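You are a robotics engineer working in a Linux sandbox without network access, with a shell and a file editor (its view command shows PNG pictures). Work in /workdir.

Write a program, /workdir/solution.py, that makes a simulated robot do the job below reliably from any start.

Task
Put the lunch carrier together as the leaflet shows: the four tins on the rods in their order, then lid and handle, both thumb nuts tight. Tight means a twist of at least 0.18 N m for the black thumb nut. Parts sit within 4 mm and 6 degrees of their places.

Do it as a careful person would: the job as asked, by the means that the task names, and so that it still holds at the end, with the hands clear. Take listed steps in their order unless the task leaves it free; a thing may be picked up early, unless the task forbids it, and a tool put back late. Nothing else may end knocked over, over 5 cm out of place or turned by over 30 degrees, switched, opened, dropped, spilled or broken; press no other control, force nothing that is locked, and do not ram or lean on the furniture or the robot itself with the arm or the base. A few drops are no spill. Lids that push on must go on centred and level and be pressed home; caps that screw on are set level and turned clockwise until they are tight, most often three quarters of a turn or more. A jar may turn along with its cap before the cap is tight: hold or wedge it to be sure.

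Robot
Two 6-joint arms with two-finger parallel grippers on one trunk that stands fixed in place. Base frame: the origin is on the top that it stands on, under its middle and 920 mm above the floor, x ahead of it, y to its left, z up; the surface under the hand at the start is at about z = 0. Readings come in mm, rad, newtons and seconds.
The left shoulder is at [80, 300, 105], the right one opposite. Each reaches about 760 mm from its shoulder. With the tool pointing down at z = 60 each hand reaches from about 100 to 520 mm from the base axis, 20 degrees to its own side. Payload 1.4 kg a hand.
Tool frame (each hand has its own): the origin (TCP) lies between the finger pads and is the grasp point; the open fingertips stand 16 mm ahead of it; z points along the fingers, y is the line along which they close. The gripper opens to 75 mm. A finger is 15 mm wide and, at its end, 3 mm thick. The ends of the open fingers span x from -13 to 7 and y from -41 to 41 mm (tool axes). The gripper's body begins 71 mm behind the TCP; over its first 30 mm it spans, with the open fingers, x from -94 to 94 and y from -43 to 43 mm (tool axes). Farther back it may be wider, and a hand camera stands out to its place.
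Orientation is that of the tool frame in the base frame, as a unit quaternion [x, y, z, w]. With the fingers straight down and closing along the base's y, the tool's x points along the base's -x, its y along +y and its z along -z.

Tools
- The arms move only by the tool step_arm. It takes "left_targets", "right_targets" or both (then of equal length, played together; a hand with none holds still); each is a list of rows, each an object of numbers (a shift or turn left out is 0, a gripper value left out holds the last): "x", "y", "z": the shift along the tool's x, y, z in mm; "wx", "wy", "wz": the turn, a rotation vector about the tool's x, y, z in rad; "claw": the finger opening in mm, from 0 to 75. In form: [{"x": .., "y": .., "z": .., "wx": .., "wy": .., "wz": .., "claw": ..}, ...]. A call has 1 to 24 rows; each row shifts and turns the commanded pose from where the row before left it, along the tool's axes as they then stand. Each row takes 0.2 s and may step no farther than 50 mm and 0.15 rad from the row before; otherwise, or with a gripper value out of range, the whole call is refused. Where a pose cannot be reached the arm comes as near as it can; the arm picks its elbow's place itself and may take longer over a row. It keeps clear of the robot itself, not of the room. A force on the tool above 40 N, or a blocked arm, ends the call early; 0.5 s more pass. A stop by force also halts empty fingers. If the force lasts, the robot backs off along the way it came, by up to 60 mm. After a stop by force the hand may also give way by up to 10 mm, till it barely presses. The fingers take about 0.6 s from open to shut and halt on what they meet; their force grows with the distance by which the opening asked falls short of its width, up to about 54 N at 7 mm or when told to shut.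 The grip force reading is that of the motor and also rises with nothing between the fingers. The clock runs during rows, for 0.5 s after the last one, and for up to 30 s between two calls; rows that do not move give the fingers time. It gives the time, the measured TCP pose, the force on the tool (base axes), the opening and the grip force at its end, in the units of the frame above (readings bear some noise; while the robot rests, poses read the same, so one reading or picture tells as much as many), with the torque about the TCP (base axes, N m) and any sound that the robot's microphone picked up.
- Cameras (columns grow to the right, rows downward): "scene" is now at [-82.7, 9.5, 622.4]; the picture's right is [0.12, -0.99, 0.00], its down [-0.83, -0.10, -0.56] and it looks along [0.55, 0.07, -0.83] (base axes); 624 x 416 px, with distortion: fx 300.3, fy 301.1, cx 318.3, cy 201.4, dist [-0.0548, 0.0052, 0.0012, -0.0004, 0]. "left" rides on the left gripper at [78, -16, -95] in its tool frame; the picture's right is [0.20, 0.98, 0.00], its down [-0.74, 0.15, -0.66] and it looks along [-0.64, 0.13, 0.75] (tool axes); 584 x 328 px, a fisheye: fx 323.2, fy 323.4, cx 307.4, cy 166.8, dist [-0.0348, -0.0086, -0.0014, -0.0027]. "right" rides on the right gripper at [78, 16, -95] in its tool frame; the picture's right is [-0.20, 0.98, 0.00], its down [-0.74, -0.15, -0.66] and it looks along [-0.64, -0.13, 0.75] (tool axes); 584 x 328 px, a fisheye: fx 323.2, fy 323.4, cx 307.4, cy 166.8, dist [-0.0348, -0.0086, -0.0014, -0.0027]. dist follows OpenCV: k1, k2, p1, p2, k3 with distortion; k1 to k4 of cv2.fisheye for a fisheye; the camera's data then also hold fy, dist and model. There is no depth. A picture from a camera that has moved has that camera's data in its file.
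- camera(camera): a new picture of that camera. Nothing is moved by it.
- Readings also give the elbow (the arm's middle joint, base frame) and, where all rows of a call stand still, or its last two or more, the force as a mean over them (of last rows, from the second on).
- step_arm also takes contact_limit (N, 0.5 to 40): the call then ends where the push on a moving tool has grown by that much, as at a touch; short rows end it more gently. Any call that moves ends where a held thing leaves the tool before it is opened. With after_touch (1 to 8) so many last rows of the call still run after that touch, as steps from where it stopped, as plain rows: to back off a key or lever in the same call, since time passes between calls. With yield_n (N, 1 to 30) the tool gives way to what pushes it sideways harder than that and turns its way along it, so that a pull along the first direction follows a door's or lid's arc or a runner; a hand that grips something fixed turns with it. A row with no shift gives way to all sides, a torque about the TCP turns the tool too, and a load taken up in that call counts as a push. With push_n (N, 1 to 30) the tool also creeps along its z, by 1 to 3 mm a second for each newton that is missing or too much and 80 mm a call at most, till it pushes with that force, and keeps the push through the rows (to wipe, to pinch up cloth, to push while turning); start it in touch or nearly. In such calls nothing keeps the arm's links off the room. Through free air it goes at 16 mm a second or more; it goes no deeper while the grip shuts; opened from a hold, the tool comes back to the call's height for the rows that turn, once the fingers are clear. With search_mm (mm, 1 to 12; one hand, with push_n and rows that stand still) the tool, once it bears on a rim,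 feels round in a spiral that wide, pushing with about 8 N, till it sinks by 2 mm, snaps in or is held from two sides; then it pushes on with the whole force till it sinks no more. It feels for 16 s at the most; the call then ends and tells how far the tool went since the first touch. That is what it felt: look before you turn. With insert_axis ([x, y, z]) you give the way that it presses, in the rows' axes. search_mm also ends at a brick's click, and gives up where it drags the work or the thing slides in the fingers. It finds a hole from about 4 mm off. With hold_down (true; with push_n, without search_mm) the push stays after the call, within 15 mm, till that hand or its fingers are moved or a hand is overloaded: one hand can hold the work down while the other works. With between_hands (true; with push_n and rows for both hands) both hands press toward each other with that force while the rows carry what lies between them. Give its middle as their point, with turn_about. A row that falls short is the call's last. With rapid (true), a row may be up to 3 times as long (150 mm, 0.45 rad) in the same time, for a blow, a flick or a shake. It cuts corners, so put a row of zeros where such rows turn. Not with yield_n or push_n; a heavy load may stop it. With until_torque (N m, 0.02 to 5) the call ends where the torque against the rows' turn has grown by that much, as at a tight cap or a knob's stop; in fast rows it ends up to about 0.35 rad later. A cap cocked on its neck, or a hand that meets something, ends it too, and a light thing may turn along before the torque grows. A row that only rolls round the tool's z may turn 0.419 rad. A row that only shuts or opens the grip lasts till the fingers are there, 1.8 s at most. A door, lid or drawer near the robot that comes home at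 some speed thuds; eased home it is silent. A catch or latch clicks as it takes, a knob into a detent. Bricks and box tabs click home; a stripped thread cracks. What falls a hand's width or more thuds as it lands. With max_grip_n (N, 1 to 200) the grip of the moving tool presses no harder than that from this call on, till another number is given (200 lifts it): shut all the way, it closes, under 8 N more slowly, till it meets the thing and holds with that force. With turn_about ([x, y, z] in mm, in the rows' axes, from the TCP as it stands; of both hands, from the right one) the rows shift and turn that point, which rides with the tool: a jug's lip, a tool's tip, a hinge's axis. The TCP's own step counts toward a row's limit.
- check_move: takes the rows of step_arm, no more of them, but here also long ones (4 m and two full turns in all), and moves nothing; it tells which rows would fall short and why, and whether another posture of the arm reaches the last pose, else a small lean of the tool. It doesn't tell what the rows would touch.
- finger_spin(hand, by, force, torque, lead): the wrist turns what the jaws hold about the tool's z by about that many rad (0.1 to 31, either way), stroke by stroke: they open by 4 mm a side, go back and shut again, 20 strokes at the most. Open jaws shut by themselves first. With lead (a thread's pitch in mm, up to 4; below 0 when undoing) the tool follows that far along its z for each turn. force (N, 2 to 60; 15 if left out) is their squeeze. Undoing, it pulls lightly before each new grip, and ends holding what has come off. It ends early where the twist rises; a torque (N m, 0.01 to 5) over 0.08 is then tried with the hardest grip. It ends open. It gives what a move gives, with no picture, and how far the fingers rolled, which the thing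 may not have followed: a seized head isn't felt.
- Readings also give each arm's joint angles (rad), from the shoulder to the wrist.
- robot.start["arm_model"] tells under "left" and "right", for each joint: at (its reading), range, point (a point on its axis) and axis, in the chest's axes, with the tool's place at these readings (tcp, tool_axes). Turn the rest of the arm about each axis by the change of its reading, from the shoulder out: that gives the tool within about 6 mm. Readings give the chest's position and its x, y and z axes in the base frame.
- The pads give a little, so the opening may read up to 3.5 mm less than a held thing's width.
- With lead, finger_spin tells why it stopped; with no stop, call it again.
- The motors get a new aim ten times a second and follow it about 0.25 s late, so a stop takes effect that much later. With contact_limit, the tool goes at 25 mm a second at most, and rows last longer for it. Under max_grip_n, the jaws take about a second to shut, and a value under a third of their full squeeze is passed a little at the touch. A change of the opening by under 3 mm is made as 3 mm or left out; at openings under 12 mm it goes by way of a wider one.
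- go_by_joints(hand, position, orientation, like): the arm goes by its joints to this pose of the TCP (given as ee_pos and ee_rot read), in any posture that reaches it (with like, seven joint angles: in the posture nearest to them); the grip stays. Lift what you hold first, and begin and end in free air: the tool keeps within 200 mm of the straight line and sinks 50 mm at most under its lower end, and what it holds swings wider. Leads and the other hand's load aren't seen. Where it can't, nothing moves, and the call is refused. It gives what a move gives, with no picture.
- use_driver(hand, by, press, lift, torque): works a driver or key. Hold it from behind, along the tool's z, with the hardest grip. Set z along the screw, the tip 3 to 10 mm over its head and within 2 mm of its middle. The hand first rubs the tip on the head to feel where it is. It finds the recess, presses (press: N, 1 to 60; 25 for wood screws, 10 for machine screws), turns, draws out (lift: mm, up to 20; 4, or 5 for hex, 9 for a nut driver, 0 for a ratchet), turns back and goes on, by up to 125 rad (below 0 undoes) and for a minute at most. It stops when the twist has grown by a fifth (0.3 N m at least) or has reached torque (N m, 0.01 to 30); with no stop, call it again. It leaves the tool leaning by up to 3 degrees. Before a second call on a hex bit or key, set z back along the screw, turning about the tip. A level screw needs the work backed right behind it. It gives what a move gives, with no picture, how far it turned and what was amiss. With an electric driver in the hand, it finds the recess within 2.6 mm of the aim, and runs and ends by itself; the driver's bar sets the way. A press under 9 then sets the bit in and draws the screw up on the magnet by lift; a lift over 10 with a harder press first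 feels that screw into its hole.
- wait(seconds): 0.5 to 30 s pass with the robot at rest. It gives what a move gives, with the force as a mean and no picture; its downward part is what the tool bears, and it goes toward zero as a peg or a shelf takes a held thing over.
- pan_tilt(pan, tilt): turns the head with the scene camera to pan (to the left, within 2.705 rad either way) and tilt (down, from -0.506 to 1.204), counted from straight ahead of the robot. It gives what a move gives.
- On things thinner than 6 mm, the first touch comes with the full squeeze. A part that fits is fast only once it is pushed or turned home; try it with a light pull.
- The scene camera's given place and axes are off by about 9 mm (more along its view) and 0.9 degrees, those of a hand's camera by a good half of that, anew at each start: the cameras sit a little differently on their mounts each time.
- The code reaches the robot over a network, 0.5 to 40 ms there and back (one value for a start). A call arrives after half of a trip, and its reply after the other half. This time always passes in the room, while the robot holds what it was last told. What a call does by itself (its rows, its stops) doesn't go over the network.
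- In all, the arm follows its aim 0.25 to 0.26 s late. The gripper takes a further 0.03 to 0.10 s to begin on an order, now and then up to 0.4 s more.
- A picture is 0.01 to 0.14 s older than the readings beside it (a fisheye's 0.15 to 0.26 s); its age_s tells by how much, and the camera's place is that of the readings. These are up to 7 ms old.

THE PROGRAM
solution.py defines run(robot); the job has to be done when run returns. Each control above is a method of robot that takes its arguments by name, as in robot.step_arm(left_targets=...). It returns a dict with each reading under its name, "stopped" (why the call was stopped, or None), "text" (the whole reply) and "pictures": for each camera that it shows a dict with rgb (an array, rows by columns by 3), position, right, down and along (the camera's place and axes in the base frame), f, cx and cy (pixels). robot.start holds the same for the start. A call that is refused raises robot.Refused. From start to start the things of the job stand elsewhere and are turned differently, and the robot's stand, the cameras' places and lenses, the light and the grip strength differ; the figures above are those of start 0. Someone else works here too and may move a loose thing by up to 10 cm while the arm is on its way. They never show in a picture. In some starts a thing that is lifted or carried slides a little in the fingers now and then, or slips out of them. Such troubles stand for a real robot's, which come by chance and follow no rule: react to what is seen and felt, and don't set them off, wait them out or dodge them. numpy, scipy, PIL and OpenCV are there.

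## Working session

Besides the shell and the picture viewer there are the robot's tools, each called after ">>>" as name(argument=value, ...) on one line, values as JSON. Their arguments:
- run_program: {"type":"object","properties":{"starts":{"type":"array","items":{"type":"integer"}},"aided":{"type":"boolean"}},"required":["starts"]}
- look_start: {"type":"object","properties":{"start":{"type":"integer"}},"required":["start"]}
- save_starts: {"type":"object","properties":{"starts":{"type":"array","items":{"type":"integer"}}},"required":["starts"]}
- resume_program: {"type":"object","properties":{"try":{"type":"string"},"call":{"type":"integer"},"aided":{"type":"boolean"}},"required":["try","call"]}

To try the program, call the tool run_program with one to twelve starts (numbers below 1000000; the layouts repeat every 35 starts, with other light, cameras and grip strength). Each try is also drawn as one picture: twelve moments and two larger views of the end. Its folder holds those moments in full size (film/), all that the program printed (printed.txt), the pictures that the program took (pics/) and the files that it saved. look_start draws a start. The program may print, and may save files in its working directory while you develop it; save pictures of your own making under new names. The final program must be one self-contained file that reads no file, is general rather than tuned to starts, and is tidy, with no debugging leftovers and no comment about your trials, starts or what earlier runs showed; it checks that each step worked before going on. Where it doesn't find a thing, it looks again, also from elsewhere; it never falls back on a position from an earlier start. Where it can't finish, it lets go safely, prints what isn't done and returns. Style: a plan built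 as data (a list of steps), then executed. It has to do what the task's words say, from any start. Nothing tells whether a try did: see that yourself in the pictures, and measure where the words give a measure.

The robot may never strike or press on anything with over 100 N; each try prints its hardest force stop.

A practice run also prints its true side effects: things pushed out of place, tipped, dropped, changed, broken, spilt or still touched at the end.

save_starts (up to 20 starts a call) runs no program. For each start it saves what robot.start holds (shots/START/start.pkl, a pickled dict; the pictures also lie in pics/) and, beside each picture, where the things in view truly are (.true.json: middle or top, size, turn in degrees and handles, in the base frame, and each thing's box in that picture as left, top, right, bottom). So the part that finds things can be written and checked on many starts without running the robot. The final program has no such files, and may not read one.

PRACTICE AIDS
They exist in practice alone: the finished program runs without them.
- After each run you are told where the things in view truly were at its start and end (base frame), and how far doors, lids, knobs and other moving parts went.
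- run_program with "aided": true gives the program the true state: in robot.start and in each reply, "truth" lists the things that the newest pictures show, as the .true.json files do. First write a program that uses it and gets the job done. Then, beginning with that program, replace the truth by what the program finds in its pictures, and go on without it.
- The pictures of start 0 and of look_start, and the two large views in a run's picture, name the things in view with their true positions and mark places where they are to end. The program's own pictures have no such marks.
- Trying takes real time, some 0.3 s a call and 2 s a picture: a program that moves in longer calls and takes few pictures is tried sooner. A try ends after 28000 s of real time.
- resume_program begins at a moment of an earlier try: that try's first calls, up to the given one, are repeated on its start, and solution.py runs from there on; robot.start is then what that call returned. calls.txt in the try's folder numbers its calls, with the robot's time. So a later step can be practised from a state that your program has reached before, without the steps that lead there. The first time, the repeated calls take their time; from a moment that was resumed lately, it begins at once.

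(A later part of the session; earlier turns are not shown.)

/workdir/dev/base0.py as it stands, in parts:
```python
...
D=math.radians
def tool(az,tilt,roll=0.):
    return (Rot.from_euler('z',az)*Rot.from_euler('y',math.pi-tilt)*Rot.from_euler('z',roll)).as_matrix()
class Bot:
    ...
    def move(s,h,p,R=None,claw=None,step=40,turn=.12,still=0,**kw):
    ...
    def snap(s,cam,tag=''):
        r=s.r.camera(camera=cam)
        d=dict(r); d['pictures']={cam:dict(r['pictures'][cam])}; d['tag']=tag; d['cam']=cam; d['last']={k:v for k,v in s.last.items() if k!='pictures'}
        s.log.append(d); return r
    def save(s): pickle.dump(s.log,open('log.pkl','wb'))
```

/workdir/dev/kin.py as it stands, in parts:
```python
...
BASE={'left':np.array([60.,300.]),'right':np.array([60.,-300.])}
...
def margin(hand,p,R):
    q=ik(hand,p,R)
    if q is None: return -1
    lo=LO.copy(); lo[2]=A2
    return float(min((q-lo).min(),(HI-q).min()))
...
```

```bash
cd /workdir; ls runs/004_start0 runs/004_start0/pics | head -40; head -c 2500 runs/004_start0/printed.txt; cat runs/004_start0/calls.txt | head -8 | cut -c1-200
```

```text
runs/004_start0:
calls.txt
film
film.png
log.pkl
pics
printed.txt
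solution.py

runs/004_start0/pics:
000_left.json
000_left.png
000_right.json
000_right.png
000_scene.json
000_scene.png
004_left.json
004_left.png
006_left.json
006_left.png
007_scene.json
007_scene.png
009_left.json
009_left.png
011_left.json
011_left.png
013_left.json
013_left.png
016_left.json
016_left.png
018_left.json
018_left.png
020_left.json
020_left.png
022_left.json
022_left.png
026_right.json
026_right.png
028_right.json
028_right.png
/workdir/runs/004_start0 ['.link', 'solution.py', 'printed.txt', 'pics']
left to [308. 297. 170.] err [ 4.6  0.1 -0.8] [-0.11 -1.38  0.  ] F [-4.6, -0.7, -3.1] None t 0.9
time_s: 0.9
left_ee_pos: [312.6, 297.1, 169.2]
left_ee_rot: [-0.004, 1.0, -0.004, 0.015]
left_force: [-4.6, -0.7, -3.1]
left_torque: [-0.03, -0.07, 0.02]
left_opening: 74.9
left_gripper_force: 0.0
left_joint angles: [0.005, 0.079, 0.0, 1.564, 1.47, 1.564, 0.014]
left_elbow: [101.0, 300.0, 367.9]
right_ee_pos: [399.6, -296.6, 130.6]
right_ee_rot: [0.005, 1.0, 0.004, 0.005]
right_force: [0.7, 0.8, 0.1]
right_torque: [-0.01, 0.0, -0.05]
right_opening: 74.9
right_gripper_force: 0.0
right_joint angles: [0.003, 0.433, 0.0, 1.272, 1.428, 1.564, 0.014]
right_elbow: [191.1, -299.0, 345.2]
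left joints allow a turn about the tool's z of: [2.094, -2.094]
chest position: [0.0, -0.0, 105.0]
chest axes: [[1.0, 0.0, 0.0], [0.0, 1.0, 0.0], [0.0, 0.0, 1.0]]
head pan, tilt: [0.122, 0.983]
dict_keys(['stopped', 'text', 'time_s', 'left_ee_pos', 'left_ee_rot', 'left_force', 'left_torque', 'left_opening', 'left_gripper_force', 'left_joint angles', 'left_elbow', 'right_ee_pos', 'right_ee_rot', 'right_force', 'right_torque', 'right_opening', 'right_gripper_force', 'right_joint angles', 'right_elbow', "left joints allow a turn about the tool's z of", 'chest position', 'chest axes', 'head pan, tilt', 'truth', 'pictures']) []
0.7275359630584717
left to [308. 297. 170.] err [1.2 0.  0.1] [ 0.   -0.46  0.  ] F [-5.1, -1.5, -4.4] None t 1.7
left to [308. 297. 170.] err [1.3 0.  0.1] [ 0.   -0.46  0.  ] F [-5.1, -0.3, -3.2] None t 2.4
taken dict_keys(['stopped', 'text', 'taken', 'truth', 'pictures']) 0.9038712978363037
left to [308. 297. 270.] err [-3.9 -0.8 -2.6] [-0.55  1.18 -0.15] F [-0.3, -0.4, -2.7] None t 4.0
left to [350. 230. 290.] err [-3.2  1.9 -0.7] [-0.    0.65  0.76] F [-2.7, 1.6, -4.0] None t 5.1
left to [420. 210. 290.] err [-0.7  0.8  0.2] [-0.2  -0.2   0.24] F [-3.1, -0.7, -4.6] None t 6.1
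left to [420. 400. 290.] err [-2.   0.  -0.4] [ 0.21 -0.05 -0.36] F [-4.4, -1.9, -5.8] None t 7.6
left to [340. 440. 120.] err [ 0.4 -2.5  2.6] [-0.26 -0.41  0.07] F [-0.5, -1.5, 2.5] None t 9.4
left to [260. 420. 100.] err [-2.4 -3.7  1.4] [-0.89  0.86  0.65] F [3.1, 1.3, 1.2] None t 10.6
left to [220. 560. 100.] err [-0.2  2.  -0.9] [ 0.78 -0.5  -0.74] F [-3.3, -4.6, -1.2] None t 12.1
left to [420. 560. 120.] err [3.4 1.4 0.5] [ 0.22 -0.85  0.11] F [-2.8, -3.0, -2.7] None t 13.9
left to [420. 400. 290.] err [5.5 0.61 0.9 s step_arm
2 1.7 s step_arm
3 2.4 s step_arm
4 2.4 s camera
5 4.0 s step_arm
6 4.0 s camera
7 4.0 s camera
8 5.1 s step_arm
```

```bash
cd /workdir; cat > dev/mont.py <<'E'
import sys, cv2, numpy as np, os
# usage: mont.py out cols scale files...
out,cols,sc=sys.argv[1],int(sys.argv[2]),float(sys.argv[3]); fs=sys.argv[4:]
ims=[]
for f in fs:
    im=cv2.imread(f); im=cv2.resize(im,(int(584*sc),int(328*sc)),interpolation=cv2.INTER_CUBIC if sc>1 else cv2.INTER_AREA)
    cv2.putText(im,os.path.basename(f)[:-4],(4,16),0,.55,(0,255,255),1); ims.append(im)
while len(ims)%cols: ims.append(np.zeros_like(ims[0]))
cv2.imwrite(out,np.vstack([np.hstack(ims[i:i+cols]) for i in range(0,len(ims),cols)]))
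E
python3 dev/mont.py dev/m1.png 3 1.1 runs/004_start0/pics/*_left.png;  python3 dev/mont.py dev/m2.png 3 1.1 $(ls runs/004_start0/pics/*_right.png | tail -n +2)
```

```text
(no output)
```

View /workdir/dev/m1.png

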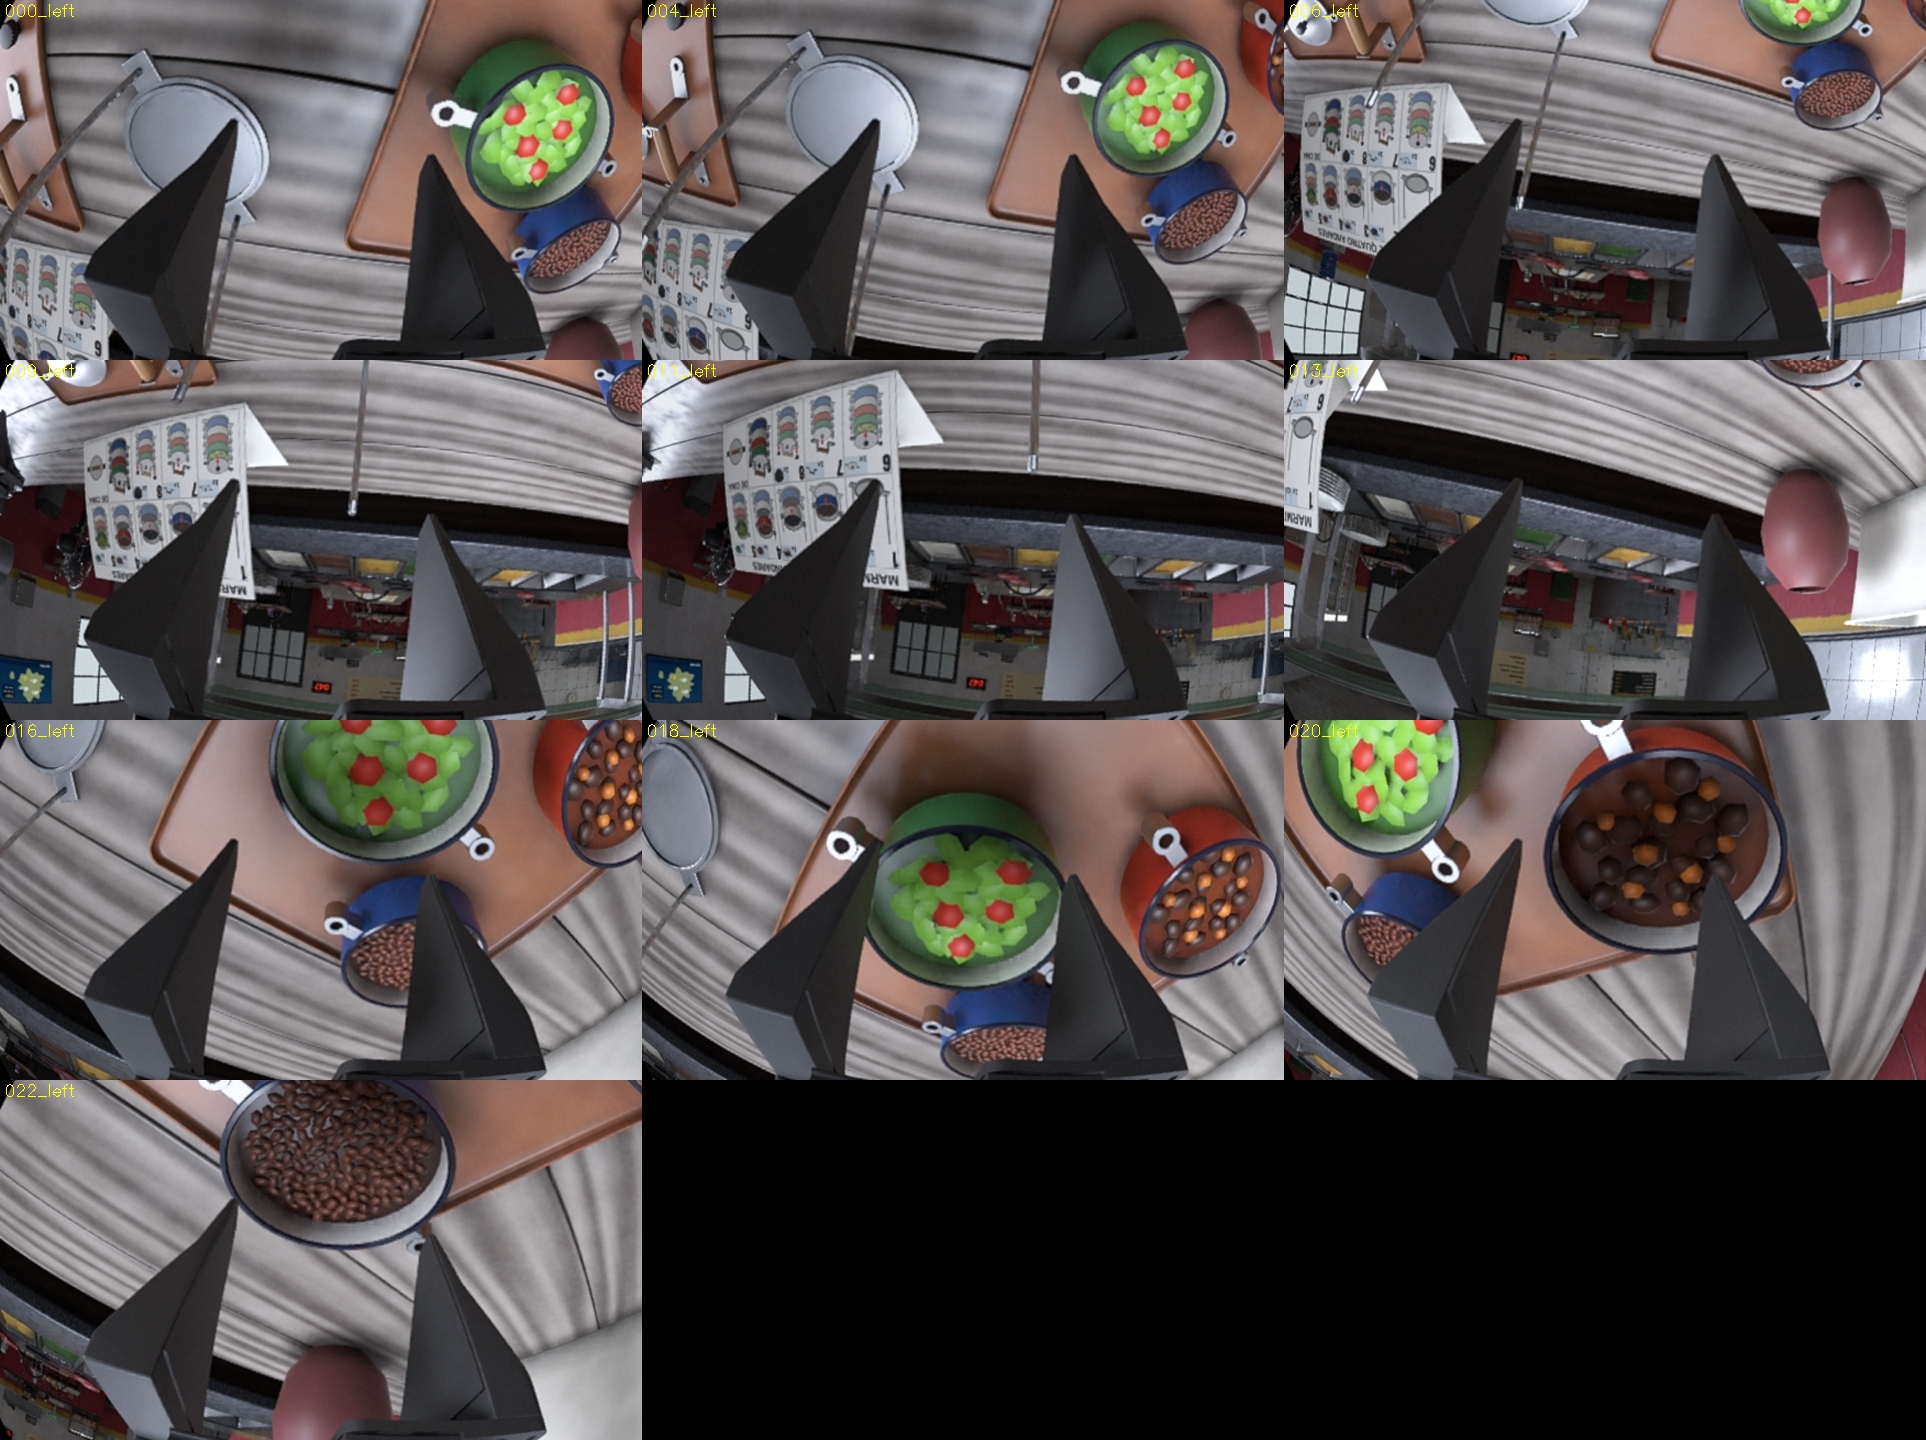

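View /workdir/dev/m2.png

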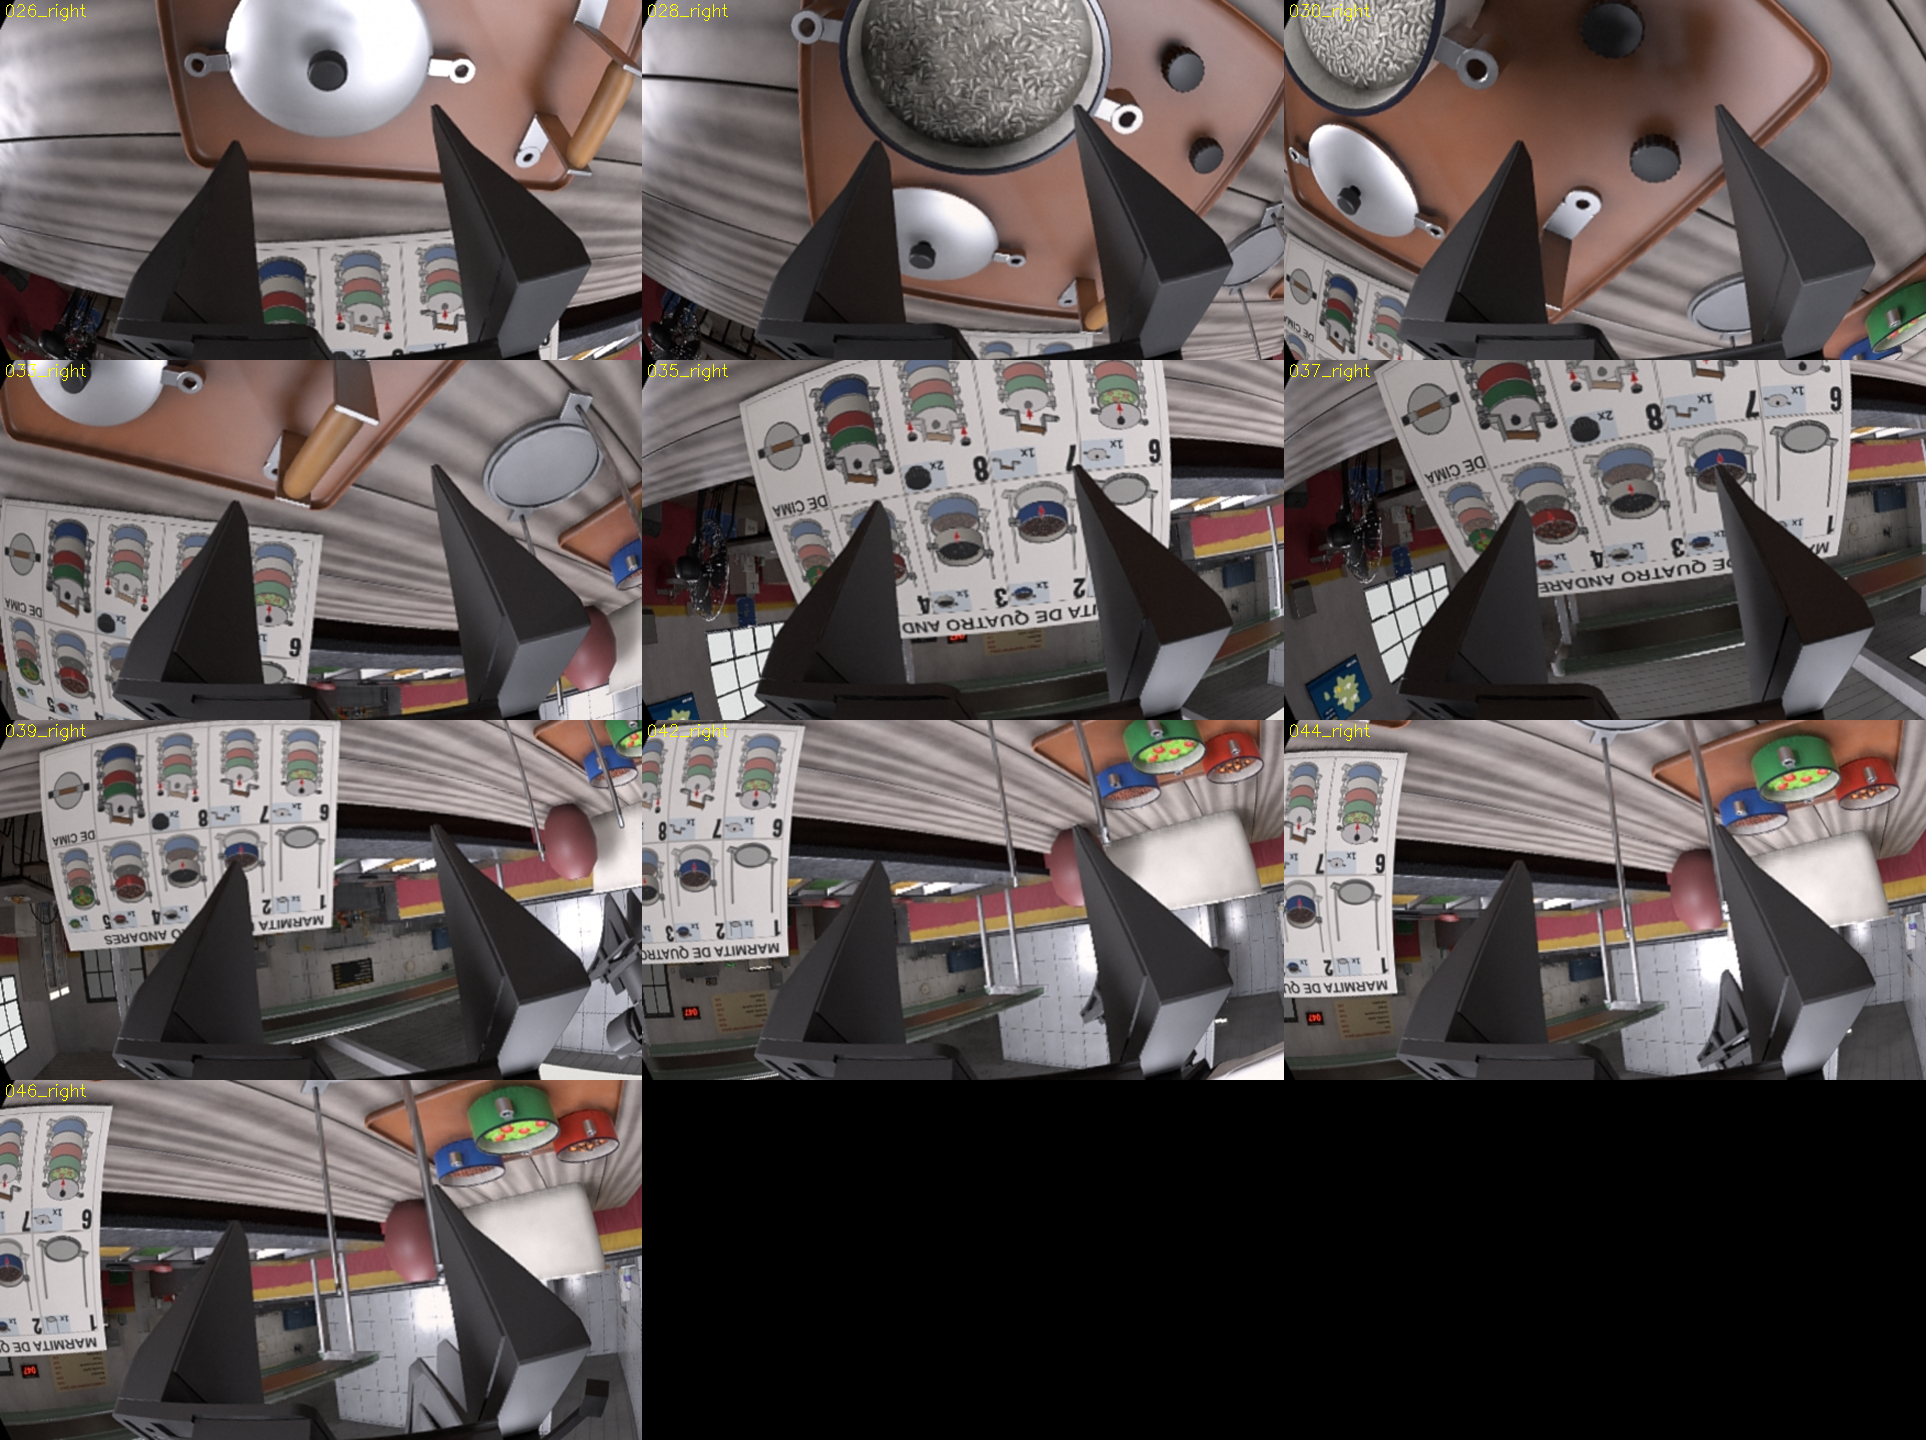

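```bash
cd /workdir; cat > dev/crop.py <<'E'
import sys, cv2, numpy as np
# crop.py out cols size  file:cx:cy:half ...   (images turned upright if file ends with ^)
out,cols,size=sys.argv[1],int(sys.argv[2]),int(sys.argv[3]); ims=[]
for a in sys.argv[4:]:
    f,cx,cy,h=a.split(':'); cx,cy,h=float(cx),float(cy),float(h)
    im=cv2.imread(f); s=size/(2*h)
    M=np.array([[s,0,-s*(cx-h)],[0,s,-s*(cy-h)]])
    c=cv2.warpAffine(im,M,(size,size),flags=cv2.INTER_CUBIC)
    st=10 if h<=60 else 20
    for u in range(int((cx-h)//st+1)*st,int(cx+h),st): cv2.line(c,(int(s*(u-cx+h)),0),(int(s*(u-cx+h)),6),(0,255,255)); cv2.putText(c,str(u),(int(s*(u-cx+h))-10,16),0,.35,(0,255,255))
    for u in range(int((cy-h)//st+1)*st,int(cy+h),st): cv2.line(c,(0,int(s*(u-cy+h))),(6,int(s*(u-cy+h))),(0,255,255)); cv2.putText(c,str(u),(8,int(s*(u-cy+h))+4),0,.35,(0,255,255))
    ims.append(c)
while len(ims)%cols: ims.append(np.zeros_like(ims[0]))
cv2.imwrite(out,np.vstack([np.hstack(ims[i:i+cols]) for i in range(0,len(ims),cols)]))
E
P=runs/004_start0/pics; python3 dev/crop.py dev/m1.png 3 500 $P/044_right.png:475:50:70 $P/018_left.png:200:115:45 $P/030_right.png:160:55:50 $P/011_left.png:355:80:30 $P/000_left.png:170:115:90 $P/033_right.png:295:70:75 $P/026_right.png:420:70:40 $P/026_right.png:510:110:70 $P/030_right.png:310:150:60
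```

```text
(no output)
```

View /workdir/dev/m1.png

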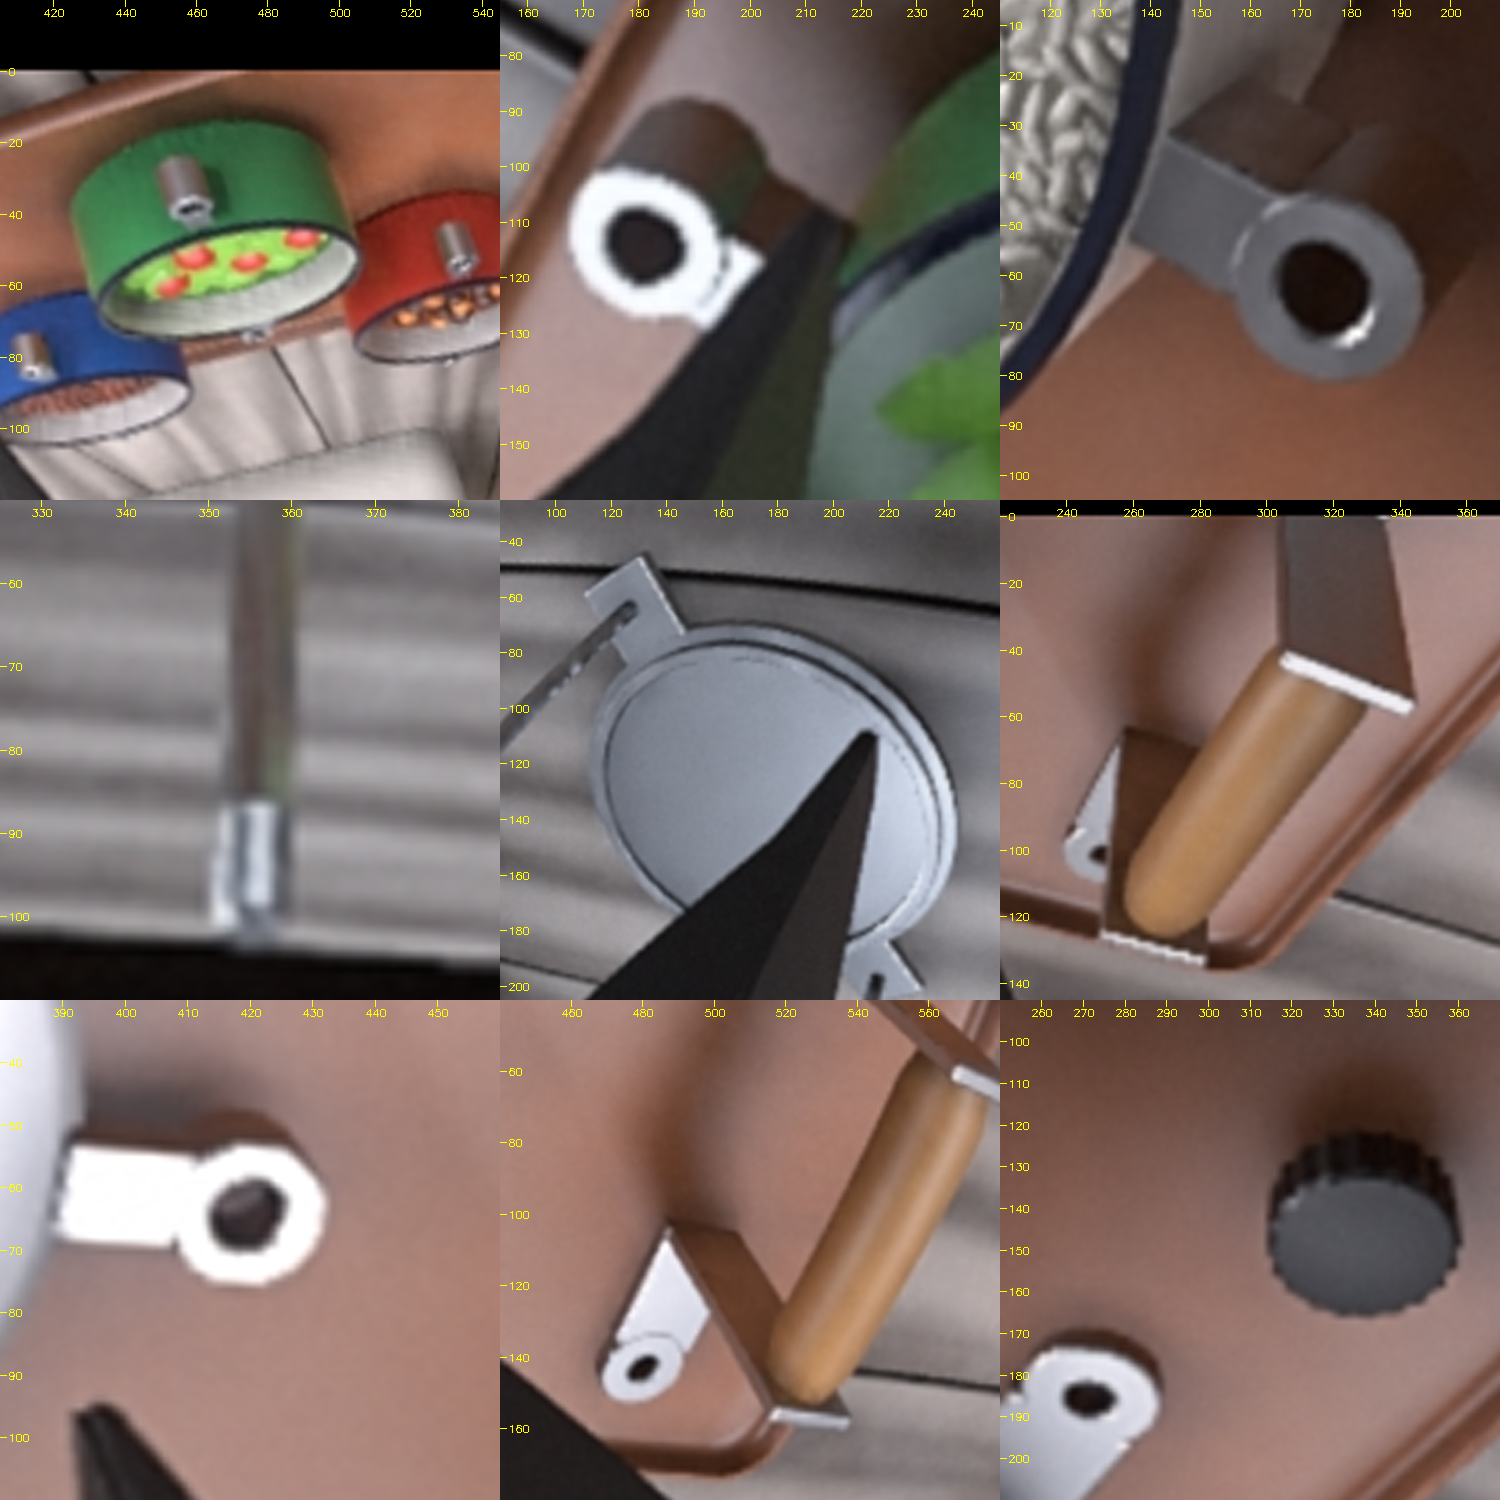

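```bash
cd /workdir; cat > dev/geo0.py <<'E'
import numpy as np, cv2, pickle, math
from scipy.spatial.transform import Rotation as Rot
np.set_printoptions(precision=2,suppress=True,linewidth=200)
def proj_c(pic,X):
    r=np.hypot(X[:,0],X[:,1]); th=np.arctan2(r,X[:,2]); k=pic['dist']; t2=th*th
    d=th*(1+t2*(k[0]+t2*(k[1]+t2*(k[2]+t2*k[3]))))/np.maximum(r,1e-9)
    uv=np.stack([pic['f']*X[:,0]*d+pic['cx'],pic['fy']*X[:,1]*d+pic['cy']],1); uv[th>1.2]=np.nan
    return uv
def camR(pic):
    M=np.stack([pic['right'],pic['down'],pic['along']],1); u,s,v=np.linalg.svd(M); return u@v
def proj(pic,P,R=None,c=None):
    R=camR(pic) if R is None else R; c=pic['position'] if c is None else c
    return proj_c(pic,(np.asarray(P,float)-c)@R)
def circ(r,z,x=0,y=0,n=60):
    a=np.linspace(0,2*np.pi,n); return np.stack([x+r*np.cos(a),y+r*np.sin(a),np.full(n,float(z))],1)
def seg(a,b,n=12): return np.linspace(np.array(a,float),np.array(b,float),n)
def wire(t):
    n=t['name']; L=[]
    if 'tray' in n:
        a,b=t['size'][0]/2,t['size'][1]/2; L=[seg((a,b,14),(a,-b,14)),seg((a,-b,14),(-a,-b,14)),seg((-a,-b,14),(-a,b,14)),seg((-a,b,14),(a,b,14))]
    elif n.endswith('tin'): L=[circ(61,52),circ(9,42,80),circ(9,42,-80)]
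    elif 'frame' in n: L=[circ(66,3),seg((80,0,0),(80,0,222)),seg((-80,0,0),(-80,0,222))]
    elif 'lid' in n: L=[circ(62,3),circ(9,8,80),circ(9,8,-80),circ(10,31)]
    elif 'handle' in n: L=[circ(12,5,80),circ(12,5,-80),seg((-45,0,54),(45,0,54))]
    elif 'nut' in n: L=[circ(13.5,18)]
    R=Rot.from_euler('z',t['yaw'],degrees=True).as_matrix(); o=np.array([*t['centre'][:2],t['foot_top_z'][0]])
    return [l@R.T+o for l in L]
def draw(im,uv,col=(0,255,255),s=1):
    for a,b in zip(uv[:-1],uv[1:]):
        if np.isfinite(a).all() and np.isfinite(b).all(): cv2.line(im,tuple(np.round(((a+.5)*s-.5)*16).astype(int)),tuple(np.round(((b+.5)*s-.5)*16).astype(int)),col,1,cv2.LINE_AA,4)
if __name__=='__main__':
    ims=[]
    for s in (0,2,3,5,6,8):
        d=pickle.load(open(f'shots/{s}/start.pkl','rb'))
        import json; T=json.load(open(f'shots/{s}/pics/000_scene.true.json'))['things']
        for h in ('left','right'):
            p=d['pictures'][h]; im=p['rgb'][:,:,::-1].copy()
            for t in T:
                for l in wire(t): draw(im,proj(p,l))
            ims.append(im)
    cv2.imwrite('dev/m1.png',np.vstack([np.hstack(ims[i:i+3]) for i in range(0,12,3)]))
E
python3 dev/geo0.py; python3 -c "
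import pickle
L=pickle.load(open('runs/004_start0/log.pkl','rb')); print(L[0]['truth'][:2], L[0]['taken'], L[0]['pictures']['left'].keys())"
```

```text
[{'name': 'lunch carrier frame', 'centre': [407.0, 195.0, 111.0], 'size': [186.0, 132.0, 222.0], 'yaw': 31.0, 'tilt': 0, 'foot_top_z': [0.0, 222.0]}, {'name': 'blue bean tin', 'centre': [428.0, 570.0, 30.0], 'size': [178.0, 122.0, 52.0], 'yaw': -90.0, 'tilt': 0, 'foot_top_z': [4.0, 56.0]}]  dict_keys(['position', 'right', 'down', 'along', 'f', 'cx', 'cy', 'fy', 'dist', 'model', 'age_s', 'rgb'])
```

View /workdir/dev/m1.png

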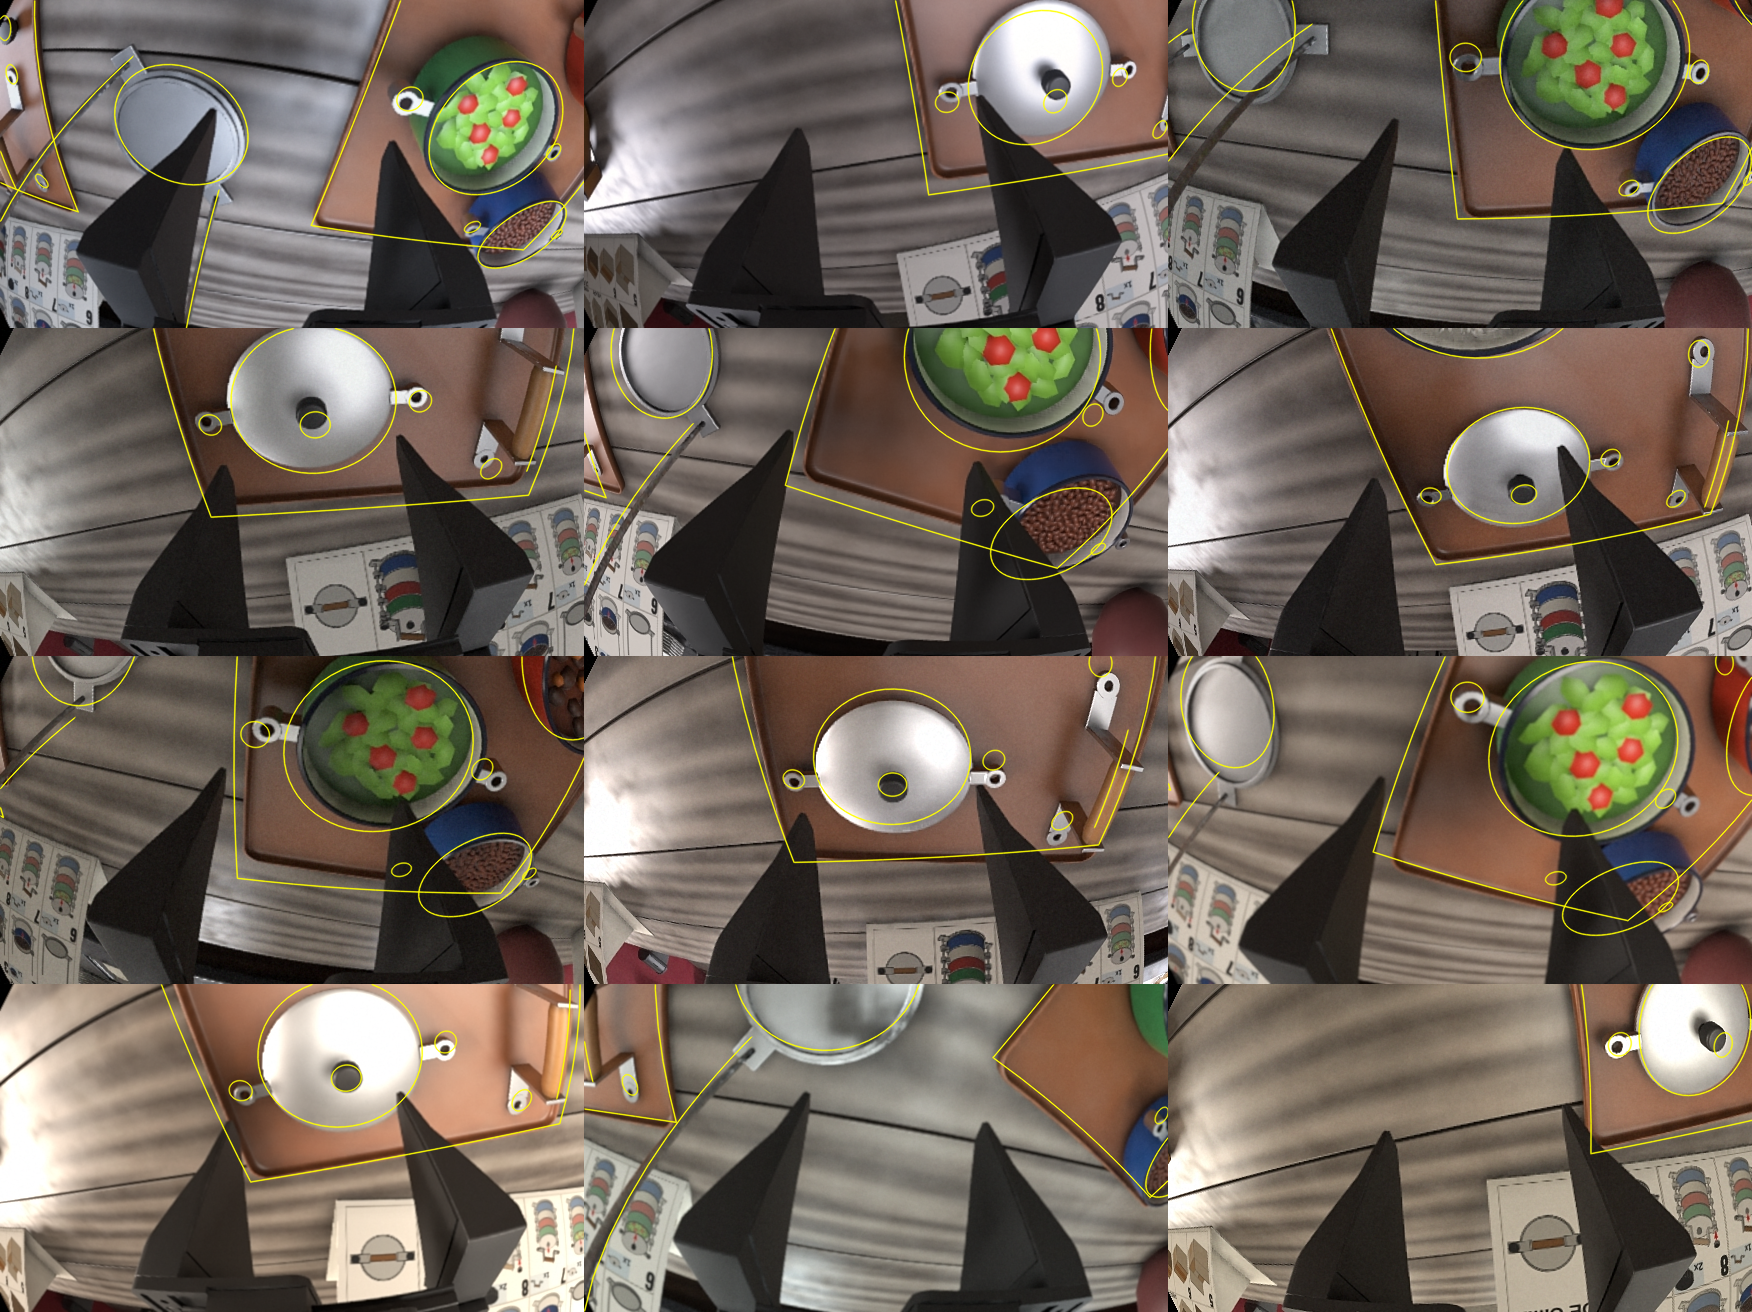

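```bash
cd /workdir; ls runs/004_start0/film; python3 -c "
import cv2
im=cv2.imread('runs/004_start0/film.png'); print(im.shape)
import glob
for f in sorted(glob.glob('runs/004_start0/film/*'))[:14:4]: print(f,cv2.imread(f).shape if f.endswith(('png','jpg')) else '')"
```

```text
00_0s.png
01_4s.png
02_4s.png
03_9s.png
04_16s.png
05_16s.png
06_21s.png
07_21s.png
08_28s.png
09_30s.png
10_30s.png
11_30s.png
(1000, 1280, 3)
runs/004_start0/film/00_0s.png (400, 640, 3)
runs/004_start0/film/04_16s.png (400, 640, 3)
runs/004_start0/film/08_28s.png (400, 640, 3)
```

View /workdir/runs/004_start0/film.png

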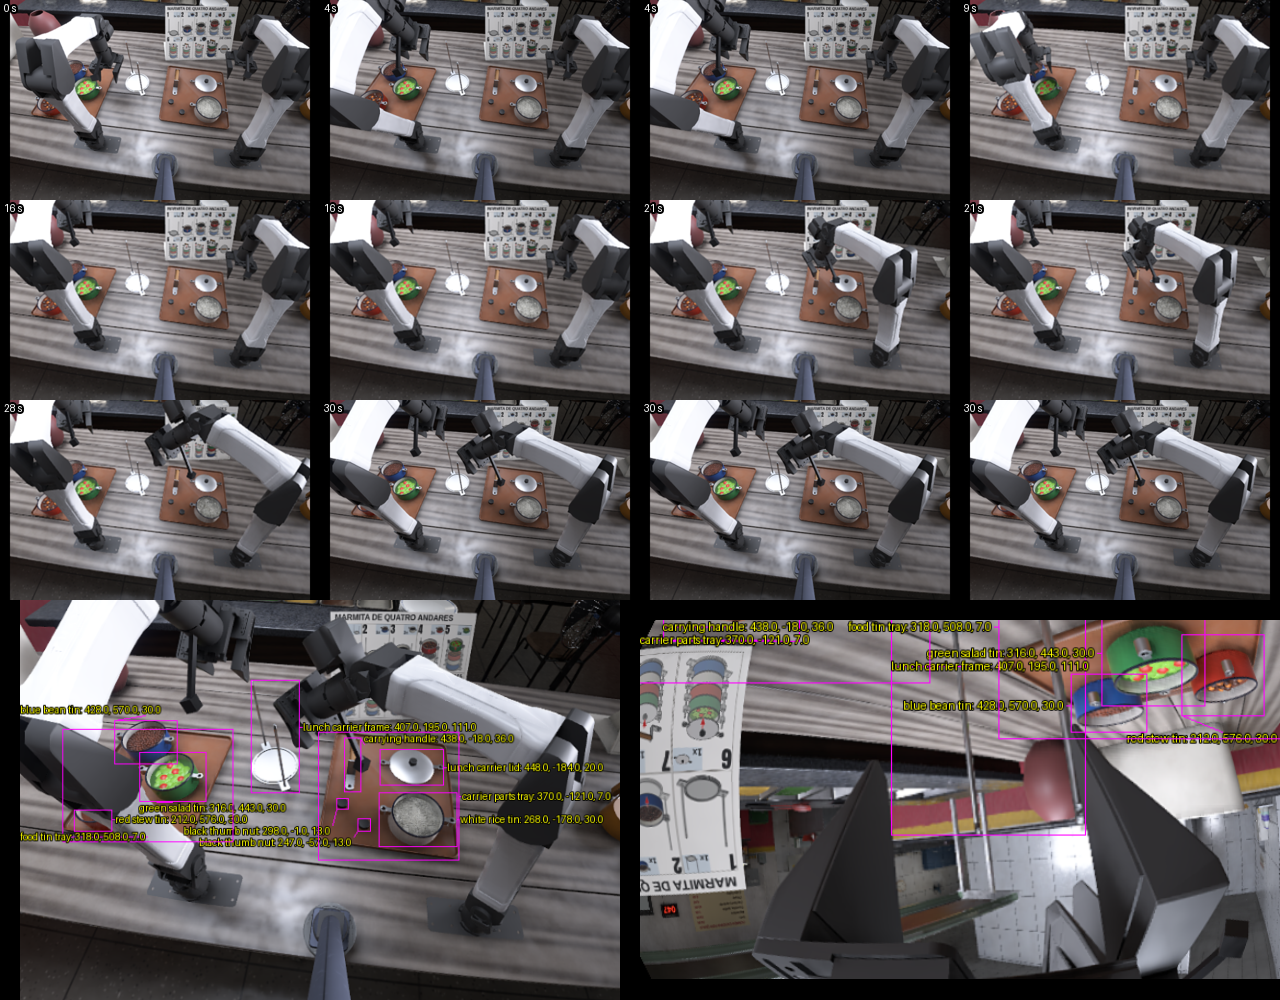

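```bash
cd /workdir; (cat dev/base0.py; sed -n '3,/^def tool/p' dev/kin.py | head -n -1) > dev/base1.py; cat dev/base1.py > solution.py; cat >> solution.py <<'E'
def run(robot):
    b=Bot(robot); rng=np.random.default_rng(1)
    fr=[t for t in robot.start['truth'] if 'frame' in t['name']][0]
    c=np.array(fr['centre'][:2]); u=np.array([math.cos(D(fr['yaw'])),math.sin(D(fr['yaw']))])
    rods=[c+80*u,c-80*u]
    def safe(h,p,R):
        if margin(h,p,R)<0.08: return False
        for l,r in (((0,0,0),55),((78,0,-95),45),((-44,0,-85),90),((-44,0,-170),70),((20,0,-120),50)):
            x=p+R@np.array(l,float)
            if x[2]<75+r*.6 or x[0]>570: return False
            if h=='right' and x[1]>60 or h=='left' and x[1]<-20: return False
            for q in rods:
                if np.linalg.norm([*(x[:2]-q),max(0,x[2]-222)])<r+20: return False
        return True
    def path(h,p,R):
        p0,R0=b.cmd[h]; w=Rot.from_matrix(R0.T@R).as_rotvec()
        return all(safe(h,p0+(p-p0)*t,R0@Rot.from_rotvec(w*t).as_matrix()) for t in np.linspace(0.05,1,30))
    def settle(h):
        b.last=robot.wait(seconds=1.5)
    for h,s in (('left',1),('right',-1)):
        p,R=b.cmd[h]; b.move(h,[p[0],p[1],175]); b.move(h,[350,s*330,300],tool(0,D(38)))
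    b.move('left',[300,400,300],tool(D(20),D(38)))
    for h,s in (('right',-1),('left',1)):
        home=b.cmd[h]
        n=0
        while n<45:
            az=-s*D(rng.uniform(-50,60)); r=rng.uniform(180,480); z=rng.uniform(120,330)
            p=np.array([*(BASE[h]+r*np.array([math.cos(az),math.sin(az)])),z])
            R=Rot.from_euler('z',az).as_matrix()@(Rot.from_euler('y',math.pi-D(rng.uniform(-10,45)))*Rot.from_euler('x',D(rng.uniform(-35,35)))*Rot.from_euler('z',D(rng.uniform(-100,100)))).as_matrix()
            look=R@np.array([-.64,0,.75])
            if look[0]<0.15 or look[2]>-.15: continue
            if not path(h,p,R): continue
            b.move(h,p,R); settle(h); b.snap(h,'cal'); n+=1
            if n%9==0:
                for d in ([15,0,0],[-15,0,0],[0,15,0],[0,-15,0]):
                    b.move(h,p+d); b.move(h,p); settle(h); b.snap(h,'rep')
        while not path(h,*home):
            p=b.cmd[h][0]+rng.normal(0,60,3); R=b.cmd[h][1]@Rot.from_rotvec(rng.normal(0,.4,3)).as_matrix()
            if path(h,p,R): b.move(h,p,R)
        b.move(h,*home)
        for cl in (75,50,25,0,75):
            b.move(h,*home,claw=cl,still=5); b.snap(h,f'claw{cl}')
    b.move('left',[330,130,330],tool(D(-30),D(45)))
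    b.move('right',[200,-100,350],tool(D(55),D(50))); settle('left'); b.snap('right','see')
    b.move('left',[330,130,330],tool(D(-30),D(45)),claw=0,still=4); b.snap('right','see'); b.snap('scene','see')
    b.move('left',[330,130,330],tool(D(-60),D(55),D(60)),claw=75,still=4); b.snap('right','see'); b.snap('left','see'); b.snap('scene','see')
    b.save()
E
```

```text
(no output)
```

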